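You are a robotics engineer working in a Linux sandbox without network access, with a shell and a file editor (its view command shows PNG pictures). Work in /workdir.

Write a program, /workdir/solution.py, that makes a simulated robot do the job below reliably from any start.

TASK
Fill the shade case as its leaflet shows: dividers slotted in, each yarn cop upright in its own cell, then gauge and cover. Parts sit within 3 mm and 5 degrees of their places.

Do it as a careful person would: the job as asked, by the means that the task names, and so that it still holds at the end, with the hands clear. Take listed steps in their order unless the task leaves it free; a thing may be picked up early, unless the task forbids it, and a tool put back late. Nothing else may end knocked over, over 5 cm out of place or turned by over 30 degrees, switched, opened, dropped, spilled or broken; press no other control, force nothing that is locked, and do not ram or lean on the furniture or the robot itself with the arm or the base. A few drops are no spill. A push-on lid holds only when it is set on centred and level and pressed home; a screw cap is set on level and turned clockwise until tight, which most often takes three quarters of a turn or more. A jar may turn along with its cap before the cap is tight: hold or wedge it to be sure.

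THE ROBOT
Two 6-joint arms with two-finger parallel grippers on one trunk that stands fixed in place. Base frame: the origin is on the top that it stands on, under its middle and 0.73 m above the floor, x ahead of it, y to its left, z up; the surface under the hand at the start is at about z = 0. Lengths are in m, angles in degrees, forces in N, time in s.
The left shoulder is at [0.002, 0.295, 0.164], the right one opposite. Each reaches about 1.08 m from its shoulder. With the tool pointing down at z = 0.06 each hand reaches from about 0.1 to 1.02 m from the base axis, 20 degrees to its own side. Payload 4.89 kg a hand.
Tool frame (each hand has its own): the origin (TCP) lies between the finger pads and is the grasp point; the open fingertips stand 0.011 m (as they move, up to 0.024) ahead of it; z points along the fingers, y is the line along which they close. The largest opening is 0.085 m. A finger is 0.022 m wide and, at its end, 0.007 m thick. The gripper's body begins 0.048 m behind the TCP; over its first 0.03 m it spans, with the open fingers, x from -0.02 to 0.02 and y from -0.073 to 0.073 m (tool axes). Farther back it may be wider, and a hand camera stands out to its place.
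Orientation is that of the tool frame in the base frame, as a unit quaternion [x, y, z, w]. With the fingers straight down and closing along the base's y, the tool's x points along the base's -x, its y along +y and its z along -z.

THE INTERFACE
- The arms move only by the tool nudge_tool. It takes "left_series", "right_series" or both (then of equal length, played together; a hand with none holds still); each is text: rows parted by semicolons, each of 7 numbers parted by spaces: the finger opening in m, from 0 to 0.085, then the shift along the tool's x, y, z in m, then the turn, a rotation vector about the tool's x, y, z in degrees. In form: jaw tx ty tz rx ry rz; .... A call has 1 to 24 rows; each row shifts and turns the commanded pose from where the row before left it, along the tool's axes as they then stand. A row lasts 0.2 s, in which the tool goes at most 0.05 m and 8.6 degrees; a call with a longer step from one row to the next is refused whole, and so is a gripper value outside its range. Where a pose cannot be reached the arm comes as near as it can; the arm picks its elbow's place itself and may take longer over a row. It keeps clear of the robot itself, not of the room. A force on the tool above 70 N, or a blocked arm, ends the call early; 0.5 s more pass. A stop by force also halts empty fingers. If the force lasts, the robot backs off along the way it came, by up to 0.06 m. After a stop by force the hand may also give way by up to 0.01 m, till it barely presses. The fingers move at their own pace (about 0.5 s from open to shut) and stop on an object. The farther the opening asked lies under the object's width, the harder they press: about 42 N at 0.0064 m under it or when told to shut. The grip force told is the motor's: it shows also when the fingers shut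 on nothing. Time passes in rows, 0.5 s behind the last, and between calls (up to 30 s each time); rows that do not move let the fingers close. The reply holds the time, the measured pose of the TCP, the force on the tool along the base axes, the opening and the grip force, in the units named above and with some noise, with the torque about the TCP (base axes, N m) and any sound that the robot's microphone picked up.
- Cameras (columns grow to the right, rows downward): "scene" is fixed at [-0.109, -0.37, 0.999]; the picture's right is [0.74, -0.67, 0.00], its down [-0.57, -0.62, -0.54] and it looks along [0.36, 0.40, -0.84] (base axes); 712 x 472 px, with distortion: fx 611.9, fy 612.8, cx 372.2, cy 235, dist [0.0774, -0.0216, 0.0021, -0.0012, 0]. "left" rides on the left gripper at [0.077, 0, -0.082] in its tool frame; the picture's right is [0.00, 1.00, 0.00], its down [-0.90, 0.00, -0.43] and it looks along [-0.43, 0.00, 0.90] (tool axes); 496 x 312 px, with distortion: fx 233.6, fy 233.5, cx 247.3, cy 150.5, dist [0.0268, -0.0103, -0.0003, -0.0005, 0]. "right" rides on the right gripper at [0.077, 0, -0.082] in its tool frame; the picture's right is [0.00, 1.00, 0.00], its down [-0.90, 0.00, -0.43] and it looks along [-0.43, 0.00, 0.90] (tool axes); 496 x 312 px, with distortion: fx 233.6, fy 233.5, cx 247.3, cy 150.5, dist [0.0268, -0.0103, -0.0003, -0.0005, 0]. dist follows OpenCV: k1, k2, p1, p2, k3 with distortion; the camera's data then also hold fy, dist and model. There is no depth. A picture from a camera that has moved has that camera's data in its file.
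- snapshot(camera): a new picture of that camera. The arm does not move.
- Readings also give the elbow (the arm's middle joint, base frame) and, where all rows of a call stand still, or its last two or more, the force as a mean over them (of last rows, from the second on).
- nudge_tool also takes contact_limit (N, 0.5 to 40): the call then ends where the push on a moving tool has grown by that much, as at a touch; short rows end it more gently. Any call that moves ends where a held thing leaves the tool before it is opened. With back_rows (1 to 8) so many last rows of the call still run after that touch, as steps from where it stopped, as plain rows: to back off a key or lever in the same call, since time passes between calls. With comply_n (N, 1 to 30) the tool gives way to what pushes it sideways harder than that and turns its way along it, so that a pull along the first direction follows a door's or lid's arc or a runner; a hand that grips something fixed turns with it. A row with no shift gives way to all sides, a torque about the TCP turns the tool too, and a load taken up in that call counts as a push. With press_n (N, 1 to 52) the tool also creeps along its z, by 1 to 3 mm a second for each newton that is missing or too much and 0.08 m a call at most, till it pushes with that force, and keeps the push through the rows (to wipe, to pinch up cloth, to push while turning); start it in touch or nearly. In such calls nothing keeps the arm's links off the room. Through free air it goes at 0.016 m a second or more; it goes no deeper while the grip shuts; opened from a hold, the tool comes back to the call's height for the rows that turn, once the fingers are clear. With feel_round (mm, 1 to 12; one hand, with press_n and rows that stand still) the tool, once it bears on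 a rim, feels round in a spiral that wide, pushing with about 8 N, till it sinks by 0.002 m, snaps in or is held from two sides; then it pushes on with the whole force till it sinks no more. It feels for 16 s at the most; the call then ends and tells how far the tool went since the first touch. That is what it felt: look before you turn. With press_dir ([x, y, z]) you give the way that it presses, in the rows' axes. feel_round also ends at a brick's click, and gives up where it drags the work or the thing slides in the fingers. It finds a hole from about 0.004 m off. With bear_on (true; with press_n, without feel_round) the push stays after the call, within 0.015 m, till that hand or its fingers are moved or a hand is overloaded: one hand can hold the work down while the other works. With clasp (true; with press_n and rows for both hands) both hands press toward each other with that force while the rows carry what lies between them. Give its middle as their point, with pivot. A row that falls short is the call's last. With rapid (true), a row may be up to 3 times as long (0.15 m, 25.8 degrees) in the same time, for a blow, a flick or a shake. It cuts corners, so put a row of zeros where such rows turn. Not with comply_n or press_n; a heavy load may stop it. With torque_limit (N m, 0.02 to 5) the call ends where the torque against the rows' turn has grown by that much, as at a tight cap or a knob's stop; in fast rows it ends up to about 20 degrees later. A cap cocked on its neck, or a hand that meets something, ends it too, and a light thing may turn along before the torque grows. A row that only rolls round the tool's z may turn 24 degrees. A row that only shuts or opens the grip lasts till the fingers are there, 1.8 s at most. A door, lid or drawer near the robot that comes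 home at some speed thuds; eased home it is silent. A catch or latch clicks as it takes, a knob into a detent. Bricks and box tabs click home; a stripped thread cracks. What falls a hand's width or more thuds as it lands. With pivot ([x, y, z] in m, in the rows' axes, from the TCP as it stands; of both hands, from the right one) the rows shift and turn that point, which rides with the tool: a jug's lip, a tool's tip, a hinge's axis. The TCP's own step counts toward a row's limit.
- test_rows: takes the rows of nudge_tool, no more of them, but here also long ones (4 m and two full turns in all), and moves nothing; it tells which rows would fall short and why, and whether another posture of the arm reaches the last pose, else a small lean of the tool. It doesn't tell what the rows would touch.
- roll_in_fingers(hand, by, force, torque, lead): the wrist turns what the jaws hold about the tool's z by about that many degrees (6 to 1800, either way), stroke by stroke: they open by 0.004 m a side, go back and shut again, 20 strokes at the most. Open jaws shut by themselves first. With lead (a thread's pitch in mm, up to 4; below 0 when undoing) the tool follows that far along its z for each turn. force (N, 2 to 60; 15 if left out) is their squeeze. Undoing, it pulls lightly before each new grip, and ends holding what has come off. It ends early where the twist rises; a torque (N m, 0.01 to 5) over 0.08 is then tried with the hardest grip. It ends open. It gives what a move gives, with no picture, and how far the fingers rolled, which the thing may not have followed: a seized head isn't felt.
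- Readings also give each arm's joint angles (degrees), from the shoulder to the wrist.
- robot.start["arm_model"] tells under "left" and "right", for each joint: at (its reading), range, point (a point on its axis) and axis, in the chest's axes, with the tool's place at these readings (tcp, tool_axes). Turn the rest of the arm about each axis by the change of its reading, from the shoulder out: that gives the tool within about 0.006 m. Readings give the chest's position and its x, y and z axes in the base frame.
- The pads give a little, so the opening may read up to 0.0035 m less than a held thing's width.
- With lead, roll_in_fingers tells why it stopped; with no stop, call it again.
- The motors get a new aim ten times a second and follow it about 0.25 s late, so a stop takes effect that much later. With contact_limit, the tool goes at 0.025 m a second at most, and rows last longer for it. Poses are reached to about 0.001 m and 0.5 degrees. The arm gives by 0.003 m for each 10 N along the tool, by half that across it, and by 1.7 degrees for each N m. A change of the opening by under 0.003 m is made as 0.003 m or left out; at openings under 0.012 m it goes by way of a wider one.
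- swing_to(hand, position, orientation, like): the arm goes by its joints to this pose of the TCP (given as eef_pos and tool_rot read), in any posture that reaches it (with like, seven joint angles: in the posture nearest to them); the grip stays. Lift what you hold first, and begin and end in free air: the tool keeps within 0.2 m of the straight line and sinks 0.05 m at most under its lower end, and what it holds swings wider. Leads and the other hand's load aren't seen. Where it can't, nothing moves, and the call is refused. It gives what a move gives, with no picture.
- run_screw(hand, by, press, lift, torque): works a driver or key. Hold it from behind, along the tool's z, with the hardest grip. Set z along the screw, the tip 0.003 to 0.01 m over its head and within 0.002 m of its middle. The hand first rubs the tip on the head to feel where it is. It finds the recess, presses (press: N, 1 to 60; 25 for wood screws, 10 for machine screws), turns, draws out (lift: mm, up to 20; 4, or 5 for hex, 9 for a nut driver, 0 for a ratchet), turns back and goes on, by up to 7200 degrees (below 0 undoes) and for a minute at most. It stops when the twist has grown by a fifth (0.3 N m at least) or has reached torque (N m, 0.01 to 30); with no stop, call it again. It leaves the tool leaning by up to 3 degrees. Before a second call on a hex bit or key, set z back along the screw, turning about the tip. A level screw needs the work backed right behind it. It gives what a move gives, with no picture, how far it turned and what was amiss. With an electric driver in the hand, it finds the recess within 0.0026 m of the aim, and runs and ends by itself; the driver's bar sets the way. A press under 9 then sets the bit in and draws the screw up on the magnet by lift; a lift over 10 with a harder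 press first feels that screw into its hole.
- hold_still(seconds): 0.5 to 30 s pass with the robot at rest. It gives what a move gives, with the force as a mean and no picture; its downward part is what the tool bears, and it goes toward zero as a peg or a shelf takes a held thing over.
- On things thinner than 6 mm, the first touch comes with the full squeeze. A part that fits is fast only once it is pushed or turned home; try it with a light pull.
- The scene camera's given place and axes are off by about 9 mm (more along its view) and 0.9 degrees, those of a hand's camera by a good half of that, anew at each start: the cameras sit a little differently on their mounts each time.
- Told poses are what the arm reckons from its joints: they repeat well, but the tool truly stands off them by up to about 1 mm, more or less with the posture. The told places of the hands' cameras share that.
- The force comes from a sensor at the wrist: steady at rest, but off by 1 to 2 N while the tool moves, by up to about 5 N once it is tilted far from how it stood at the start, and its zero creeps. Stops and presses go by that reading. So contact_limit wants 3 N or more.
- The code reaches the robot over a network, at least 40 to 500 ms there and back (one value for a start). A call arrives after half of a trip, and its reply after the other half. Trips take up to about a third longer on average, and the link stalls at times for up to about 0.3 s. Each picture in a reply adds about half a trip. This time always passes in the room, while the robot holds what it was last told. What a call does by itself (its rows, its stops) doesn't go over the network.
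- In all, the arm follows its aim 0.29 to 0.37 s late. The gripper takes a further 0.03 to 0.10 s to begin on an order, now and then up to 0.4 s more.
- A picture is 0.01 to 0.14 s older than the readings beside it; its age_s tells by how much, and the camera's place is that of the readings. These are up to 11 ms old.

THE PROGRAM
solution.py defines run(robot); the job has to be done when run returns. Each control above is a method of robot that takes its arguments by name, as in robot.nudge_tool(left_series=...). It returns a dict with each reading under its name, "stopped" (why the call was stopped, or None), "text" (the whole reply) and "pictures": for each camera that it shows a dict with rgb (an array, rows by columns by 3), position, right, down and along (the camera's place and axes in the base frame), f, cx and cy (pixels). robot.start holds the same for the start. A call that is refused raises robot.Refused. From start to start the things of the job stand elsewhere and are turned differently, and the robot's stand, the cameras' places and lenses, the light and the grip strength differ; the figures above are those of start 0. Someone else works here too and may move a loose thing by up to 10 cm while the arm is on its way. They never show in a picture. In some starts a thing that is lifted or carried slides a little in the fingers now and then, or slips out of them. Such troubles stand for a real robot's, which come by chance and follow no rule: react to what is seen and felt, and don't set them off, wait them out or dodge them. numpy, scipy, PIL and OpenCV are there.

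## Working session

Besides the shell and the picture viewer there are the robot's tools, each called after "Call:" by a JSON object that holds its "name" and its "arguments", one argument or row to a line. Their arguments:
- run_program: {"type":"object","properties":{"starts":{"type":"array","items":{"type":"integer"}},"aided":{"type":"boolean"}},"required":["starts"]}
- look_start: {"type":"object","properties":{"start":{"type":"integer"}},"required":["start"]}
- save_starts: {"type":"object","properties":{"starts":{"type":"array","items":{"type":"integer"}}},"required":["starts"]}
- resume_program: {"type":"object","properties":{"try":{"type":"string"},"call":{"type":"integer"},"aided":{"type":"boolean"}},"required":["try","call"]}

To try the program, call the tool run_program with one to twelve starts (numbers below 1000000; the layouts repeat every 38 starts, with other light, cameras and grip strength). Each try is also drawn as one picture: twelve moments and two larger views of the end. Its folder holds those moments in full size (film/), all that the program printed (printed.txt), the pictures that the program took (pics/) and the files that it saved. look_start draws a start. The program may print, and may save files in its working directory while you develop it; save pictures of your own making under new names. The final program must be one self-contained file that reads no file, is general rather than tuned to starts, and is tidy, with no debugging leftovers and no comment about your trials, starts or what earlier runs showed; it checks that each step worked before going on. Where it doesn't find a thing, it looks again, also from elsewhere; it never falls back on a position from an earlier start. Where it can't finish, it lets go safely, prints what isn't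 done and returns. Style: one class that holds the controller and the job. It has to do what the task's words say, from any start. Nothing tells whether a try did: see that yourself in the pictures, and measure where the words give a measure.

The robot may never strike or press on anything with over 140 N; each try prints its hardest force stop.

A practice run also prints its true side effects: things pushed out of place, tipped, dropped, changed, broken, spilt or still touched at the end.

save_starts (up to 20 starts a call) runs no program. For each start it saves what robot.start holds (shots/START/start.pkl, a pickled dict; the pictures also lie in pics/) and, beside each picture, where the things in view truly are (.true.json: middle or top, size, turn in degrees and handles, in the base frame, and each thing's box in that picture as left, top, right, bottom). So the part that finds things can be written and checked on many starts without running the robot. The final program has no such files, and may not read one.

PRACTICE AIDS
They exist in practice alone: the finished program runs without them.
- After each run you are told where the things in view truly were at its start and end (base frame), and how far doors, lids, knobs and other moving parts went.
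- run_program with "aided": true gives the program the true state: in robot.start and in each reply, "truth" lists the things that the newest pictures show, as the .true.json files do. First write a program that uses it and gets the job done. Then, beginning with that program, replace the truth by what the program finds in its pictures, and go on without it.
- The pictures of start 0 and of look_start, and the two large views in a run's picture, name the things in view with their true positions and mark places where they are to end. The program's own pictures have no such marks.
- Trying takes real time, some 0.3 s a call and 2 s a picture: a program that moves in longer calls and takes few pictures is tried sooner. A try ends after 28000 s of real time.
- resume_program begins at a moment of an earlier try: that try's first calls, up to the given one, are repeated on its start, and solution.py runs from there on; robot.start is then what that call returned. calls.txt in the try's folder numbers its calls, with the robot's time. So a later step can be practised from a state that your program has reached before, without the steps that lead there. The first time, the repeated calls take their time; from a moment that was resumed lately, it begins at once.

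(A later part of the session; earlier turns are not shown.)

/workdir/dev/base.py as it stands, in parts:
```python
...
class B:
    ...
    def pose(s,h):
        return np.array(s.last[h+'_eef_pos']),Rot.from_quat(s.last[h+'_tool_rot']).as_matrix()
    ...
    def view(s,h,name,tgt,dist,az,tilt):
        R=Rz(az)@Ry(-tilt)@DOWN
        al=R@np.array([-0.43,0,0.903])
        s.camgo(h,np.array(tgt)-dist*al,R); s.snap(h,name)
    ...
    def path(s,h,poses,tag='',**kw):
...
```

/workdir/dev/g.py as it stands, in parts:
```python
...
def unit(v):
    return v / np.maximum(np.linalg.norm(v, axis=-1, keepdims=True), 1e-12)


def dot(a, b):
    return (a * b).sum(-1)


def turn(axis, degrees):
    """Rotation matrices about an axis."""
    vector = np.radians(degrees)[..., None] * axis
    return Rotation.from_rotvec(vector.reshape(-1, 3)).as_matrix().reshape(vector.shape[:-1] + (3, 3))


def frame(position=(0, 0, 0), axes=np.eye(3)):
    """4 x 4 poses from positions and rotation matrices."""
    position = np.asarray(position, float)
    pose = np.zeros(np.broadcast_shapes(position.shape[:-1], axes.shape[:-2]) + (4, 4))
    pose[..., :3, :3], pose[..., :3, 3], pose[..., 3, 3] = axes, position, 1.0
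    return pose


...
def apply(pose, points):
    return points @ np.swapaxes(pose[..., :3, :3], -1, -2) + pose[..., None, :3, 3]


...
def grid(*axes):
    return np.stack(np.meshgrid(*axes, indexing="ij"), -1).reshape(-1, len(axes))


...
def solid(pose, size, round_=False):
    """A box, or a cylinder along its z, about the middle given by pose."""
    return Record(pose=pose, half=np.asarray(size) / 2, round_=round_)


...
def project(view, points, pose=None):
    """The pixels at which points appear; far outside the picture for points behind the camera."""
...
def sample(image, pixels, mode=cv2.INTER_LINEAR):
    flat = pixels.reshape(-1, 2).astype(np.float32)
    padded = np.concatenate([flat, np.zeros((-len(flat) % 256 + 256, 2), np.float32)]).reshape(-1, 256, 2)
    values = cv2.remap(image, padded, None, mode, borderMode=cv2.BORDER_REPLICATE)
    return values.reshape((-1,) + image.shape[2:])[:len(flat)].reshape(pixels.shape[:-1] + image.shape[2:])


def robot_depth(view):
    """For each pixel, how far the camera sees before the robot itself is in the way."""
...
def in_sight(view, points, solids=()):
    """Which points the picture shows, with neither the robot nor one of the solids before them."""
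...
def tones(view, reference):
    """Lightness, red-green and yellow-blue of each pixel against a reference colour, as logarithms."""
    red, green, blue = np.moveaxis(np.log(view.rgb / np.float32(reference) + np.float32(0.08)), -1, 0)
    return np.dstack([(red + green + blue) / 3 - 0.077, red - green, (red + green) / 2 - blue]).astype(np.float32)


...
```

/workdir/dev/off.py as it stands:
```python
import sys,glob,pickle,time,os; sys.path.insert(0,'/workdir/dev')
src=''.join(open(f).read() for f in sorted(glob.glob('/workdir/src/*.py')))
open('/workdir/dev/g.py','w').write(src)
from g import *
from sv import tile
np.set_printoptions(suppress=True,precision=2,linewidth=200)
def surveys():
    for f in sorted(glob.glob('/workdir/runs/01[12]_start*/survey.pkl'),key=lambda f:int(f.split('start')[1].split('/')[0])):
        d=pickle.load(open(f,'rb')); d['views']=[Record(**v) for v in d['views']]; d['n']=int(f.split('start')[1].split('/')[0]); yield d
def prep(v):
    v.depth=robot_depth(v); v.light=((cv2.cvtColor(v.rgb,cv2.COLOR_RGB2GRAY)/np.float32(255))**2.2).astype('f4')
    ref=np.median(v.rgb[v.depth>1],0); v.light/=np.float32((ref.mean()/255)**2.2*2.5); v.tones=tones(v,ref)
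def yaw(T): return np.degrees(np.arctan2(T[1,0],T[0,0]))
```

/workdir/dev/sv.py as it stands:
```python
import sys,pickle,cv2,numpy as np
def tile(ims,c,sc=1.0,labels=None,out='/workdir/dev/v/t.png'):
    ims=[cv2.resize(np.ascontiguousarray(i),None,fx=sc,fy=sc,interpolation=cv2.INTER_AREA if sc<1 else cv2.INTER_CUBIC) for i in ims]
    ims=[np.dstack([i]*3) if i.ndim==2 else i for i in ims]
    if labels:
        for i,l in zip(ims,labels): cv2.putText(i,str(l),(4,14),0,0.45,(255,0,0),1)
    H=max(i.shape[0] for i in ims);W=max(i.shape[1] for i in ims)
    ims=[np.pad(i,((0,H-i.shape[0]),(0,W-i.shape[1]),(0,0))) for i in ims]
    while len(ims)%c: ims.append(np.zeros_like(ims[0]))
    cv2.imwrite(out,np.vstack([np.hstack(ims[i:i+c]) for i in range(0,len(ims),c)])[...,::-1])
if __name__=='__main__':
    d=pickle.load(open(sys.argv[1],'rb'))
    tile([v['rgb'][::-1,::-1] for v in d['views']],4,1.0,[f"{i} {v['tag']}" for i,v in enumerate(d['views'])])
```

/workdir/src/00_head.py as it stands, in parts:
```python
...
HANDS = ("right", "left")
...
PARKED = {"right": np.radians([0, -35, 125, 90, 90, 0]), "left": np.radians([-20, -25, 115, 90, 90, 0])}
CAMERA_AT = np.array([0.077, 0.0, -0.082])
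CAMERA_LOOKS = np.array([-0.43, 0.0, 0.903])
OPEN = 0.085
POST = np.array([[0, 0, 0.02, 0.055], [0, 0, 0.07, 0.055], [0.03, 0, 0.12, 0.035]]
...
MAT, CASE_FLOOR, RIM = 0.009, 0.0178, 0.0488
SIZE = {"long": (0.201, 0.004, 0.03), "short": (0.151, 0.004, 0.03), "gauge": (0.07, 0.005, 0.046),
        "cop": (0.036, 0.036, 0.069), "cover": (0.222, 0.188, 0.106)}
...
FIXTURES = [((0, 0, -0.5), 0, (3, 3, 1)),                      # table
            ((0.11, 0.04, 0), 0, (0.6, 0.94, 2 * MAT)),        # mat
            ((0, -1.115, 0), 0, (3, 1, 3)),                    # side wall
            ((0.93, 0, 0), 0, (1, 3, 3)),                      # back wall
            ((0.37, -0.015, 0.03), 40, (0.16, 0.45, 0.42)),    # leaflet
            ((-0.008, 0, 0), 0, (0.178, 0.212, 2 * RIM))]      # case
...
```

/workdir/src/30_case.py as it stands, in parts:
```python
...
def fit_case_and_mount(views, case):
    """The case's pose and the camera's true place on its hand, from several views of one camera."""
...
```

```bash
cd /workdir; python - <<'E'
p='src/00_head.py'; s=open(p).read()
s=s.replace("CAMERA_AT = np.array([0.077, 0.0, -0.082])\nCAMERA_LOOKS = np.array([-0.43, 0.0, 0.903])\n","CAMERA_AT = np.array([0.077, 0.0, -0.0815])\n"); open(p,'w').write(s)
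E
cat >> src/30_case.py <<'E'


def prepare(view, case, solids=()):
    """Adds what the finders work on: the robot's own outline, and colours measured against the mat's."""
    view.depth = robot_depth(view)
    colours = view.rgb[view.depth > 1][::7]
    if case is not None:
        mat = apply(case, grid(np.arange(-0.18, 0.23, 0.01), np.arange(-0.42, 0.5, 0.01), [MAT + 0.002]))
        mat = mat[in_sight(view, mat, solids)]
        colours = sample(view.rgb, project(view, mat)) if len(mat) > 40 else colours
    brighter = colours[colours.sum(1) >= np.percentile(colours.sum(1), 30)]
    view.reference = np.maximum(np.median(brighter, 0), 20)
    view.tones = tones(view, view.reference)
    view.light = np.float32(0.4 * (view.rgb @ [0.3, 0.59, 0.11] / view.reference.mean()) ** 2.2)
E
cd dev; cat >> off.py <<'E'
COL='red pink orange yellow green teal blue purple white grey brown black'.split()
def tpose(t):
    if 'cop' not in t['name']: return frame(t['centre'],turn(Z,t['yaw']))
    if t['centre'][2]<0.03: return frame(t['centre'],turn(Z,t['yaw']-90)@turn(Y,90))
    return frame(t['centre'])
def ready():
    if os.path.exists('/tmp/ready.pkl'): return pickle.load(open('/tmp/ready.pkl','rb'))
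    out=[]
    for d in surveys():
        for v in d['views']: v.told=frame(v.tool[:3,3]+v.tool[:3,:3]@CAMERA_AT,v.told[:3,:3]); v.pose=v.told
        for h in HANDS:
            V=[v for v in d['views'] if v.hand==h and v.tag=='case']
            for v in V: prep(v)
            c,m,met=fit_case_and_mount(V,frame(d['C']))
            for v in d['views']:
                if v.hand==h: v.pose=v.told@m
        for v in d['views']:
            for k in('tones','light','depth'): v.__dict__.pop(k,None)
        d['case']=frame(d['C']); d['T']={t['name'].split()[0]:t for t in d['truth'] if 'cop' in t['name']}
        out.append(d)
    pickle.dump(out,open('/tmp/ready.pkl','wb')); return out
def fixtures(case): return [solid(case @ frame(m, turn(Y, l)), s) for m,l,s in FIXTURES[2:]]
E
cat > t_col.py <<'E'
from off import *
S={};ims=[]
for d in ready():
    sol=fixtures(d['case']); refs=[]
    for v in d['views']:
        prepare(v,d['case'],sol); refs.append((v.hand,np.log(v.reference[0]/v.reference[1]),np.log(v.reference[:2].mean()/v.reference[2]),v.reference.mean()))
        alls={c:solid(tpose(t),SIZE['cop'],True) for c,t in d['T'].items()}
        for c,t in d['T'].items():
            T=tpose(t); L=np.concatenate([turn(Z,np.arange(0,360,20))@(r*X+z*Z) for r,z in((.0181,-.02),(.0181,-.005),(.0181,.008),(.013,.022))])
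            P=apply(T,L); n=unit((L*[1,1,0]+(L[:,2:]>.02)*Z*.015)@T[:3,:3].T); ok=(dot(n,unit(v.pose[:3,3]-P))>.4)&in_sight(v,P,sol+[s for k,s in alls.items() if k!=c])
            if ok.sum()>8 and np.linalg.norm(T[:3,3]-v.pose[:3,3])<.5:
                S.setdefault(c,[]).append(np.median(sample(v.tones,project(v,P[ok])),0))
                tip=apply(T,np.array([[0,0,.034]]))
                if dot(T[:3,2],unit(v.pose[:3,3]-tip[0]))>.6 and in_sight(v,tip)[0]: S.setdefault('tip',[]).append(sample(v.tones,project(v,tip))[0])
        for name,P in (('table',grid([.07,.1],np.arange(-.15,.3,.03),[0])),('table2',apply(d['case'],grid(np.arange(-.1,.3,.03),[-.55],[0]))),('mat',apply(d['case'],grid(np.arange(-.17,.2,.03),np.arange(-.4,.2,.03),[.011]))),('rim',apply(d['case'],grid([-.093],np.arange(-.09,.09,.03),[RIM+.001]))),('floor',apply(d['case'],grid([-.03,.03],[-.05,.05],[RIM+.001])))):
            ok=in_sight(v,P,sol+list(alls.values())); S.setdefault(name,[]).extend(sample(v.tones,project(v,P[ok]))) if ok.any() else 0
    if d['n'] in(0,13,14,21): print(d['n'],[(h[0],round(a,2),round(b,2),int(c)) for h,a,b,c in refs].__repr__().replace('np.float64',''))
for c,L in S.items(): L=np.array(L); print(f'{c:7s}',len(L),*[np.percentile(L[:,k],[3,25,50,75,97]) for k in range(3)])
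E
python t_col.py
```

```text
0 [('r', (0.1), (0.25), 155), ('r', (0.09), (0.23), 160), ('r', (0.1), (0.24), 159), ('r', (0.12), (0.29), 117), ('r', (0.11), (0.26), 152), ('r', (0.1), (0.24), 164), ('r', (0.1), (0.25), 139), ('r', (0.09), (0.23), 149), ('r', (0.09), (0.24), 153), ('r', (0.11), (0.24), 158), ('r', (0.09), (0.23), 159), ('l', (0.11), (0.28), 145), ('l', (0.13), (0.29), 152), ('l', (0.12), (0.28), 152), ('l', (0.11), (0.26), 140), ('l', (0.11), (0.26), 148), ('l', (0.11), (0.28), 154), ('l', (0.12), (0.28), 130), ('l', (0.12), (0.29), 140)]
13 [('r', (0.16), (0.32), 146), ('r', (0.15), (0.31), 146), ('r', (0.15), (0.33), 129), ('r', (0.18), (0.37), 118), ('r', (0.15), (0.31), 149), ('r', (0.15), (0.31), 156), ('r', (0.15), (0.32), 142), ('r', (0.15), (0.33), 115), ('r', (0.15), (0.33), 135), ('r', (0.17), (0.34), 130), ('r', (0.15), (0.31), 146), ('l', (0.14), (0.32), 171), ('l', (0.14), (0.35), 158), ('l', (0.13), (0.29), 160), ('l', (0.12), (0.29), 158), ('l', (0.12), (0.29), 166), ('l', (0.14), (0.32), 157), ('l', (0.14), (0.3), 161), ('l', (0.13), (0.31), 165)]
14 [('r', (0.13), (0.28), 140), ('r', (0.13), (0.27), 138), ('r', (0.15), (0.29), 139), ('r', (0.17), (0.33), 111), ('r', (0.13), (0.29), 137), ('r', (0.13), (0.28), 155), ('r', (0.13), (0.28), 136), ('r', (0.12), (0.26), 131), ('r', (0.13), (0.27), 137), ('r', (0.13), (0.28), 130), ('r', (0.13), (0.28), 139), ('l', (0.13), (0.31), 123), ('l', (0.14), (0.34), 147), ('l', (0.13), (0.32), 122), ('l', (0.12), (0.31), 140), ('l', (0.12), (0.3), 150), ('l', (0.12), (0.3), 141), ('l', (0.13), (0.32), 122), ('l', (0.13), (0.34), 130)]
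21 [('r', (0.21), (0.38), 145), ('r', (0.21), (0.38), 136), ('r', (0.22), (0.39), 139), ('r', (0.26), (0.42), 121), ('r', (0.22), (0.38), 157), ('r', (0.22), (0.38), 158), ('r', (0.21), (0.38), 134), ('r', (0.21), (0.36), 142), ('r', (0.22), (0.37), 157), ('r', (0.22), (0.37), 155), ('r', (0.21), (0.37), 147), ('l', (0.08), (0.25), 154), ('l', (0.1), (0.25), 163), ('l', (0.08), (0.23), 170), ('l', (0.08), (0.24), 143), ('l', (0.09), (0.23), 174), ('l', (0.08), (0.24), 165), ('l', (0.09), (0.26), 156), ('l', (0.09), (0.26), 153)]
pink    96 [-0.54 -0.29 -0.11  0.02  0.17] [0.32 0.35 0.38 0.4  0.43] [-0.14 -0.1  -0.08 -0.04  0.02]
tip     390 [-0.43  0.2   0.26  0.31  0.41] [-0.1  -0.02  0.01  0.04  0.15] [-0.04  0.06  0.11  0.14  0.34]
yellow  92 [-0.81 -0.53 -0.37 -0.25 -0.17] [0.03 0.05 0.06 0.07 0.12] [0.93 1.07 1.16 1.24 1.35]
blue    98 [-1.16 -1.02 -0.83 -0.6  -0.5 ] [-0.39 -0.33 -0.3  -0.28 -0.25] [-0.99 -0.9  -0.87 -0.84 -0.79]
purple  70 [-0.96 -0.65 -0.5  -0.4  -0.18] [0.29 0.41 0.45 0.48 0.53] [-0.73 -0.68 -0.64 -0.61 -0.49]
white   68 [-0.32 -0.    0.16  0.23  0.32] [-0.09 -0.05 -0.04 -0.04 -0.01] [-0.14 -0.12 -0.11 -0.08 -0.02]
grey    96 [-0.83 -0.53 -0.29 -0.2  -0.12] [-0.08 -0.05 -0.05 -0.02  0.02] [-0.19 -0.16 -0.14 -0.11 -0.03]
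table2  557 [-0.59 -0.14 -0.03  0.07  0.26] [-0.11  0.03  0.05  0.06  0.14] [-0.16  0.09  0.13  0.15  0.21]
mat     24392 [-0.73 -0.22 -0.05  0.03  0.19] [-0.03 -0.01  0.    0.02  0.14] [-0.05 -0.01  0.    0.03  0.28]
rim     1135 [-0.59 -0.46 -0.38 -0.29 -0.14] [0.08 0.13 0.17 0.2  0.24] [0.   0.07 0.13 0.18 0.24]
floor   839 [-0.88 -0.67 -0.49 -0.36 -0.17] [0.09 0.15 0.2  0.23 0.26] [-0.02  0.08  0.16  0.22  0.27]
table   2110 [-0.37  0.06  0.15  0.23  0.36] [-0.02  0.02  0.03  0.04  0.08] [-0.    0.05  0.07  0.09  0.15]
red     55 [-1.14 -0.89 -0.76 -0.71 -0.61] [0.83 0.92 0.96 1.01 1.08] [0.33 0.38 0.41 0.45 0.48]
orange  86 [-0.98 -0.71 -0.48 -0.36 -0.14] [0.31 0.45 0.49 0.52 0.56] [0.58 0.86 0.99 1.09 1.22]
teal    58 [-0.94 -0.65 -0.53 -0.47 -0.41] [-1.17 -1.11 -1.06 -0.99 -0.9 ] [-0.74 -0.69 -0.65 -0.61 -0.57]
brown   32 [-1.21 -1.02 -0.79 -0.71 -0.69] [0.23 0.27 0.28 0.31 0.34] [0.22 0.26 0.3  0.36 0.44]
green   45 [-1.1  -0.91 -0.71 -0.59 -0.22] [-0.73 -0.65 -0.63 -0.59 -0.38] [0.12 0.2  0.23 0.27 0.32]
black   20 [-1.47 -1.23 -1.06 -0.97 -0.81] [-0.06 -0.05 -0.02 -0.    0.03] [-0.19 -0.16 -0.13 -0.09 -0.01]
```

```bash
cd /workdir/dev; cat > t_prof.py <<'E'
from off import *
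C=[]
for d in ready():
    for v in d['views']:
        v.depth=None
        for c,t in d['T'].items():
            T=tpose(t); to=v.pose[:3,3]-T[:3,3]; px=project(v,T[None,:3,3])[0]
            if 50<px[0]<446 and 50<px[1]<150: C.append((np.linalg.norm(to)/ (0.2+np.sqrt(1-dot(unit(to),T[:3,2])**2))**2,d['n'],c,v,T))
C.sort(key=lambda c:c[0]); ims=[];lab=[]
ly=[c for c in C if c[4][2,2]<.5][:4]
for _,n,c,v,T in C[:6]+ly:
    to=unit(v.pose[:3,3]-T[:3,3]); side=unit(np.cross(T[:3,2],to))
    P=T[:3,3]+grid(np.arange(.045,-.045,-.00025),np.arange(-.03,.03,.00025))@np.array([T[:3,2],side])
    im=sample(v.rgb,project(v,P),cv2.INTER_CUBIC).reshape(360,240,3).copy()
    for s in range(0,71,10): y=int((.045+.0345-s/1000)/.00025); cv2.line(im,(0,y),(25,y),(255,0,0)); cv2.line(im,(215,y),(240,y),(255,0,0))
    for r in (-18,-7,7,18): x=int((.03+r/1000)/.00025); cv2.line(im,(x,0),(x,30),(255,0,0)); cv2.line(im,(x,340),(x,360),(255,0,0))
    ims.append(im); lab.append(f'{n} {c} {np.degrees(np.arcsin(dot(to,T[:3,2]))):.0f}')
tile(ims,5,1,lab)
E
python t_prof.py
```

```text
(no output)
```

View /workdir/dev/v/t.png

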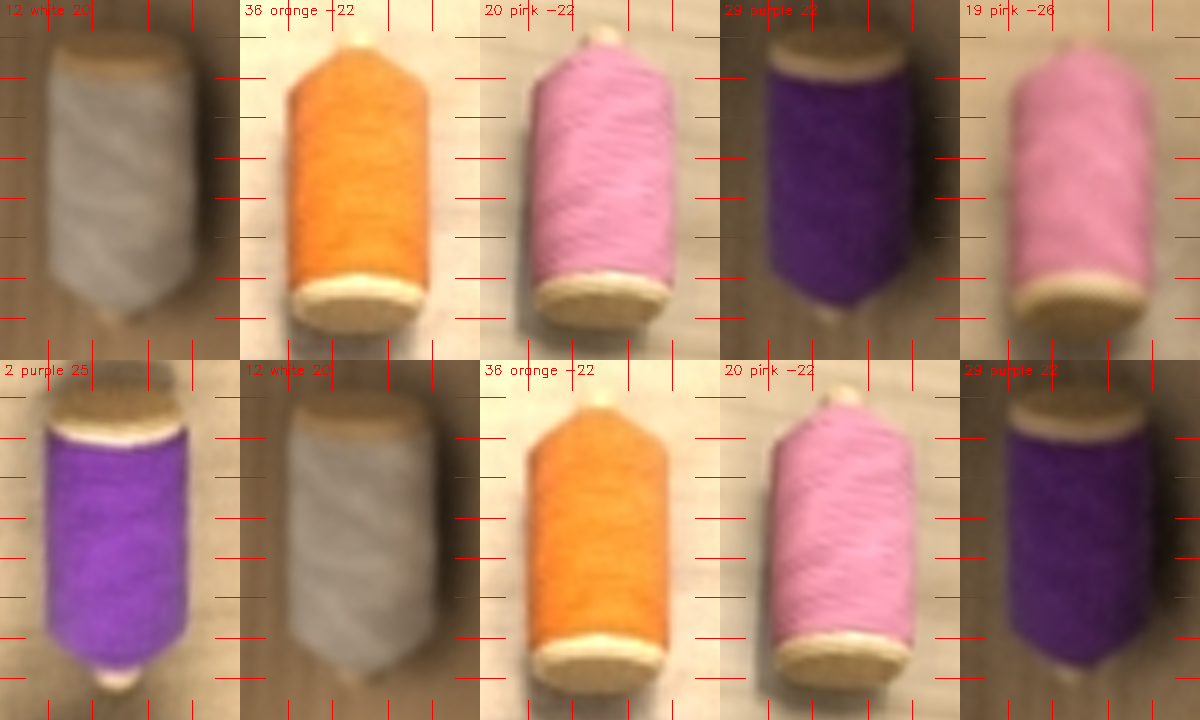

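```bash
cd /workdir && ls -la . src dev && cat src/00_head.py src/10_geom.py
```

```text
.:
total 52
drwxr-xr-x  8 agent agent  4096 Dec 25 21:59 .
drwxr-xr-x 22 root  root   4096 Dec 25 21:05 ..
drwxr-xr-x  3 agent agent  4096 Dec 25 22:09 dev
drwxr-xr-x  2 agent agent  4096 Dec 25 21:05 pics
drwxr-xr-x 26 agent agent  4096 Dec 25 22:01 runs
drwxr-xr-x 40 agent agent  4096 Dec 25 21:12 shots
-rw-r--r--  1 agent agent 20012 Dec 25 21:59 solution.py
drwxr-xr-x  2 agent agent  4096 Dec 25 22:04 src
drwxr-xr-x  3 agent agent  4096 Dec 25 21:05 start0

dev:
total 132
drwxr-xr-x 3 agent agent  4096 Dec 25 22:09 .
drwxr-xr-x 8 agent agent  4096 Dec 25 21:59 ..
-rw-r--r-- 1 agent agent  2398 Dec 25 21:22 ba.py
-rw-r--r-- 1 agent agent  3045 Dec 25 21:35 base.py
-rw-r--r-- 1 agent agent 10597 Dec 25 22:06 cal.pkl
-rw-r--r-- 1 agent agent  1486 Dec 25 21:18 cam.py
-rw-r--r-- 1 agent agent  4853 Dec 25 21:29 casefit.py
-rw-r--r-- 1 agent agent 32508 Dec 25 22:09 g.py
-rw-r--r-- 1 agent agent   293 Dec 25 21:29 m0.pkl
-rw-r--r-- 1 agent agent   539 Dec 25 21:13 mont.py
-rw-r--r-- 1 agent agent   638 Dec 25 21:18 o1.py
-rw-r--r-- 1 agent agent   797 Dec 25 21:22 o2.py
-rw-r--r-- 1 agent agent  2024 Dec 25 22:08 off.py
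-rw-r--r-- 1 agent agent  1557 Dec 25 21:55 selfcol.py
-rw-r--r-- 1 agent agent   860 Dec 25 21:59 sv.py
-rw-r--r-- 1 agent agent   576 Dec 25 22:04 t_case.py
-rw-r--r-- 1 agent agent  1674 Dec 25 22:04 t_case2.py
-rw-r--r-- 1 agent agent  2932 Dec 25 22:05 t_case3.py
-rw-r--r-- 1 agent agent   849 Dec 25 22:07 t_case4.py
-rw-r--r-- 1 agent agent  1818 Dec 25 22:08 t_col.py
-rw-r--r-- 1 agent agent  1066 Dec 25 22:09 t_prof.py
-rw-r--r-- 1 agent agent   680 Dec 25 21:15 tile.py
drwxr-xr-x 2 agent agent  4096 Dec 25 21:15 v

src:
total 52
drwxr-xr-x 2 agent agent 4096 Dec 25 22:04 .
drwxr-xr-x 8 agent agent 4096 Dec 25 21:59 ..
-rw-r--r-- 1 agent agent 1918 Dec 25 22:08 00_head.py
-rw-r--r-- 1 agent agent 7613 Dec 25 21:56 10_geom.py
-rw-r--r-- 1 agent agent 9742 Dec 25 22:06 20_image.py
-rw-r--r-- 1 agent agent 4428 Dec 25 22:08 30_case.py
-rw-r--r-- 1 agent agent 8807 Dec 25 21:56 50_motion.py
"""Fills the shade case: long dividers, short dividers, twelve yarn cops, gauge, cover."""
from types import SimpleNamespace as Record

import cv2
import numpy as np
from scipy.optimize import least_squares
from scipy.spatial.transform import Rotation

X, Y, Z = np.eye(3)
DOWN = np.diag([-1.0, 1.0, -1.0])
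HANDS = ("right", "left")

# The arm. The left one is the mirror image of the right one.
ARM_BASE = np.array([0.06, -0.42, 0.164])
UPPER_ARM, FOREARM, ARM_OFFSET, WRIST_LINK, HAND_LENGTH = 0.425, 0.392, 0.134, 0.1, 0.242
JOINT_LOW = np.radians([-165, -90, 12, -60, 25, -170])
JOINT_HIGH = np.radians([165, 105, 158, 265, 155, 170])
PARKED = {"right": np.radians([0, -35, 125, 90, 90, 0]), "left": np.radians([-20, -25, 115, 90, 90, 0])}
CAMERA_AT = np.array([0.077, 0.0, -0.0815])
OPEN = 0.085
POST = np.array([[0, 0, 0.02, 0.055], [0, 0, 0.07, 0.055], [0.03, 0, 0.12, 0.035]]
                + [[-0.02 - 0.16 * k, 0, 0.1 + 0.7 * k, 0.03] for k in np.linspace(0, 1, 20)])

# Heights over the table, and the parts' sizes along their own axes (z is up as they are to stand).
MAT, CASE_FLOOR, RIM = 0.009, 0.0178, 0.0488
SIZE = {"long": (0.201, 0.004, 0.03), "short": (0.151, 0.004, 0.03), "gauge": (0.07, 0.005, 0.046),
        "cop": (0.036, 0.036, 0.069), "cover": (0.222, 0.188, 0.106)}

# The bench in the case's frame (the middle of the cells, on the table): middle, lean about y, size.
FIXTURES = [((0, 0, -0.5), 0, (3, 3, 1)),                      # table
            ((0.11, 0.04, 0), 0, (0.6, 0.94, 2 * MAT)),        # mat
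            ((0, -1.115, 0), 0, (3, 1, 3)),                    # side wall
            ((0.93, 0, 0), 0, (1, 3, 3)),                      # back wall
            ((0.37, -0.015, 0.03), 40, (0.16, 0.45, 0.42)),    # leaflet
            ((-0.008, 0, 0), 0, (0.178, 0.212, 2 * RIM))]      # case
ROWS, COLUMNS, GAUGE_SLOT = (0.05, 0.0, -0.05), (0.075, 0.025, -0.025, -0.075), -0.0846


# ---------------------------------------------------------------- geometry

def unit(v):
    return v / np.maximum(np.linalg.norm(v, axis=-1, keepdims=True), 1e-12)


def dot(a, b):
    return (a * b).sum(-1)


def turn(axis, degrees):
    """Rotation matrices about an axis."""
    vector = np.radians(degrees)[..., None] * axis
    return Rotation.from_rotvec(vector.reshape(-1, 3)).as_matrix().reshape(vector.shape[:-1] + (3, 3))


def frame(position=(0, 0, 0), axes=np.eye(3)):
    """4 x 4 poses from positions and rotation matrices."""
    position = np.asarray(position, float)
    pose = np.zeros(np.broadcast_shapes(position.shape[:-1], axes.shape[:-2]) + (4, 4))
    pose[..., :3, :3], pose[..., :3, 3], pose[..., 3, 3] = axes, position, 1.0
    return pose


def nudged(values):
    """The pose made of a shift (m) and a rotation vector (rad)."""
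    return frame(values[:3], Rotation.from_rotvec(values[3:]).as_matrix())


def inverse(pose):
    return np.linalg.inv(pose)


def apply(pose, points):
    return points @ np.swapaxes(pose[..., :3, :3], -1, -2) + pose[..., None, :3, 3]


def difference(a, b):
    """Shift (m) and rotation vector (degrees) from pose a to pose b, in the axes of a."""
    step = inverse(a) @ b
    return step[..., :3, 3], Rotation.from_matrix(step[..., :3, :3]).as_rotvec(degrees=True)


def between(a, b, shares):
    """Poses on the straight way from a to b."""
    shift, rotation = difference(a, b)
    shares = np.asarray(shares, float)
    return a @ frame(shares[:, None] * shift, turn(unit(rotation), shares * np.linalg.norm(rotation)))


def grid(*axes):
    return np.stack(np.meshgrid(*axes, indexing="ij"), -1).reshape(-1, len(axes))


def mirrored(hand, poses):
    flip = np.diag([1.0, -1.0, 1.0, 1.0])
    return poses if hand == "right" else flip @ poses @ flip


def joints_for(hand, poses):
    """Joint angles for tool poses, elbow up; NaN where a pose is out of range."""
    poses = mirrored(hand, poses)
    across, ahead = poses[..., :3, 0], poses[..., :3, 2]
    wrist = poses[..., :3, 3] - HAND_LENGTH * ahead - ARM_BASE
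    with np.errstate(invalid="ignore"):
        pan = np.arctan2(wrist[..., 1], wrist[..., 0]) - np.arcsin(ARM_OFFSET / np.hypot(wrist[..., 0], wrist[..., 1]))
        out = np.stack([np.cos(pan), np.sin(pan), 0 * pan], -1)
        side = np.cross(Z, out)
        link = unit(np.cross(ahead, side))
        far, high = dot(wrist - WRIST_LINK * link, out), (wrist - WRIST_LINK * link)[..., 2]
        elbow = np.arccos((far ** 2 + high ** 2 - UPPER_ARM ** 2 - FOREARM ** 2) / (2 * UPPER_ARM * FOREARM))
        shoulder = np.arctan2(far, high) - np.arctan2(FOREARM * np.sin(elbow), UPPER_ARM + FOREARM * np.cos(elbow))
        bend = shoulder + elbow + np.arctan2(link[..., 2], dot(link, out))
        roll = np.arctan2(dot(np.cross(across, link), ahead), -dot(link, across))
        joints = np.stack([pan, shoulder, elbow, bend, np.arccos(dot(ahead, side)), roll], -1)
        return np.where(((joints > JOINT_LOW) & (joints < JOINT_HIGH)).all(-1, keepdims=True), joints, np.nan)


def arm_shape(hand, joints):
    """The tool poses for joint angles, and the spheres (x, y, z, radius) that fill the arm's links."""
    pan, shoulder, elbow, bend, swivel, roll = np.moveaxis(joints, -1, 0)[..., None]
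    out = np.cos(pan) * X + np.sin(pan) * Y
    side = np.cross(Z, out)
    upper, fore, link = (np.sin(a) * out + np.cos(a) * Z
                         for a in (shoulder, shoulder + elbow, shoulder + elbow - bend + np.pi / 2))
    ahead = np.cos(swivel) * side + np.sin(swivel) * np.cross(side, link)
    across = -np.cos(roll) * link - np.sin(roll) * np.cross(ahead, link)
    knee = ARM_BASE + UPPER_ARM * upper
    end = knee + FOREARM * fore
    wrist = end + ARM_OFFSET * side + WRIST_LINK * link
    tool = frame(wrist + HAND_LENGTH * ahead, np.stack([across, np.cross(ahead, across), ahead], -1))
    links = [(ARM_BASE - 0.15 * Z + 0 * out, 0.17 * Z, 5, 0.07),
             (ARM_BASE + 0.07 * side, 0.085 * side, 3, 0.064),
             (ARM_BASE + 0.138 * side + 0.05 * upper, 0.33 * upper, 8, 0.057),
             (knee + 0.02 * side, 0.135 * side, 4, 0.064),
             (knee + 0.007 * side + 0.05 * fore, 0.3 * fore, 8, 0.046),
             (end - 0.018 * side, 0.125 * side, 4, 0.045),
             (wrist - 0.122 * link, 0.09 * link, 3, 0.045),
             (wrist - 0.022 * ahead, 0.085 * ahead, 4, 0.045)]
    centres = np.stack([start + share * run for start, run, count, _ in links for share in np.linspace(0, 1, count)], -2)
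    radii = np.array([radius for _, _, count, radius in links for _ in range(count)])
    centres = centres if hand == "right" else centres * [1, -1, 1]
    return mirrored(hand, tool), np.concatenate([centres, radii[:, None] + 0 * centres[..., :1]], -1)


def fingertips(opening):
    """How far the fingertips stand ahead of the TCP."""
    return 0.024 - 0.013 * (opening / OPEN) ** 2.5


def hand_spheres(opening):
    """The spheres that fill the gripper and its camera, in the tool frame."""
    half, tip = opening / 2, fingertips(opening)
    spheres = [(0, 0, -0.145, 0.04), (0, 0, -0.118, 0.04), (0.084, 0, -0.097, 0.024), (0.052, 0, -0.112, 0.014)]
    for s in (1, -1):
        spheres += [(0, s * 0.017, -0.072, 0.025), (-0.04, 0, -0.098 + s * 0.008, 0.023)]
        for x in (-0.006, 0.006):
            spheres += [(x, s * (half + 0.0038), tip - 0.005, 0.0055), (x, s * (half + 0.006), tip - 0.014, 0.007),
                        (x, s * (half + 0.007), tip - 0.024, 0.007), (x, s * (half + 0.007), tip - 0.034, 0.008),
                        (x, s * (half + 0.016), tip - 0.048, 0.013), (x, s * (half / 2 + 0.036), tip / 2 - 0.06, 0.013),
                        (x, s * 0.054, -0.073, 0.014), (x, s * (half / 2 + 0.012), tip / 2 - 0.056, 0.012)]
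    return np.array(spheres)


def carried(poses, spheres):
    centres = apply(poses, spheres[:, :3])
    return np.concatenate([centres, spheres[:, 3:] + 0 * centres[..., :1]], -1)


def solid(pose, size, round_=False):
    """A box, or a cylinder along its z, about the middle given by pose."""
    return Record(pose=pose, half=np.asarray(size) / 2, round_=round_)


def distance_to(solids, points):
    """Signed distance from points to the nearest of the solids."""
    nearest = np.full(points.shape[:-1], 1.0)
    for shape in solids:
        local = np.abs((points - shape.pose[:3, 3]) @ shape.pose[:3, :3])
        if shape.round_:
            local[..., 0], local[..., 1] = np.hypot(local[..., 0], local[..., 1]), 0.0
        excess = local - shape.half
        outside = np.maximum(excess, 0)
        nearest = np.minimum(nearest, np.sqrt(dot(outside, outside)) + np.minimum(excess.max(-1), 0))
    return nearest


def gap_between(a, b):
    """The smallest gap between two sets of spheres."""
    squares = dot(a[..., :3], a[..., :3])[..., None] + dot(b[..., :3], b[..., :3])[..., None, :] \
        - 2 * a[..., :3] @ np.swapaxes(b[..., :3], -1, -2)
    return (np.sqrt(np.maximum(squares, 0)) - a[..., 3:] - b[..., None, :, 3]).min((-1, -2))


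def hull(kind):
    """Small spheres along the edges of a part, in its own frame."""
    half = np.array(SIZE[kind]) / 2
    if kind == "cop":
        points = np.concatenate([turn(Z, np.arange(0, 360, 45)) @ (0.017 * X + z * Z) for z in (-0.034, -0.01, 0.015)]
                                + [[0.03 * Z]])
    else:
        points = grid(*[np.linspace(-h, h, int(h / 0.01) + 1) if h > 0.005 else [0.0] for h in half])
        points = points[(np.abs(points) > half - 0.004).sum(1) >= 2]
    return np.c_[points, np.full(len(points), 0.002)]
```

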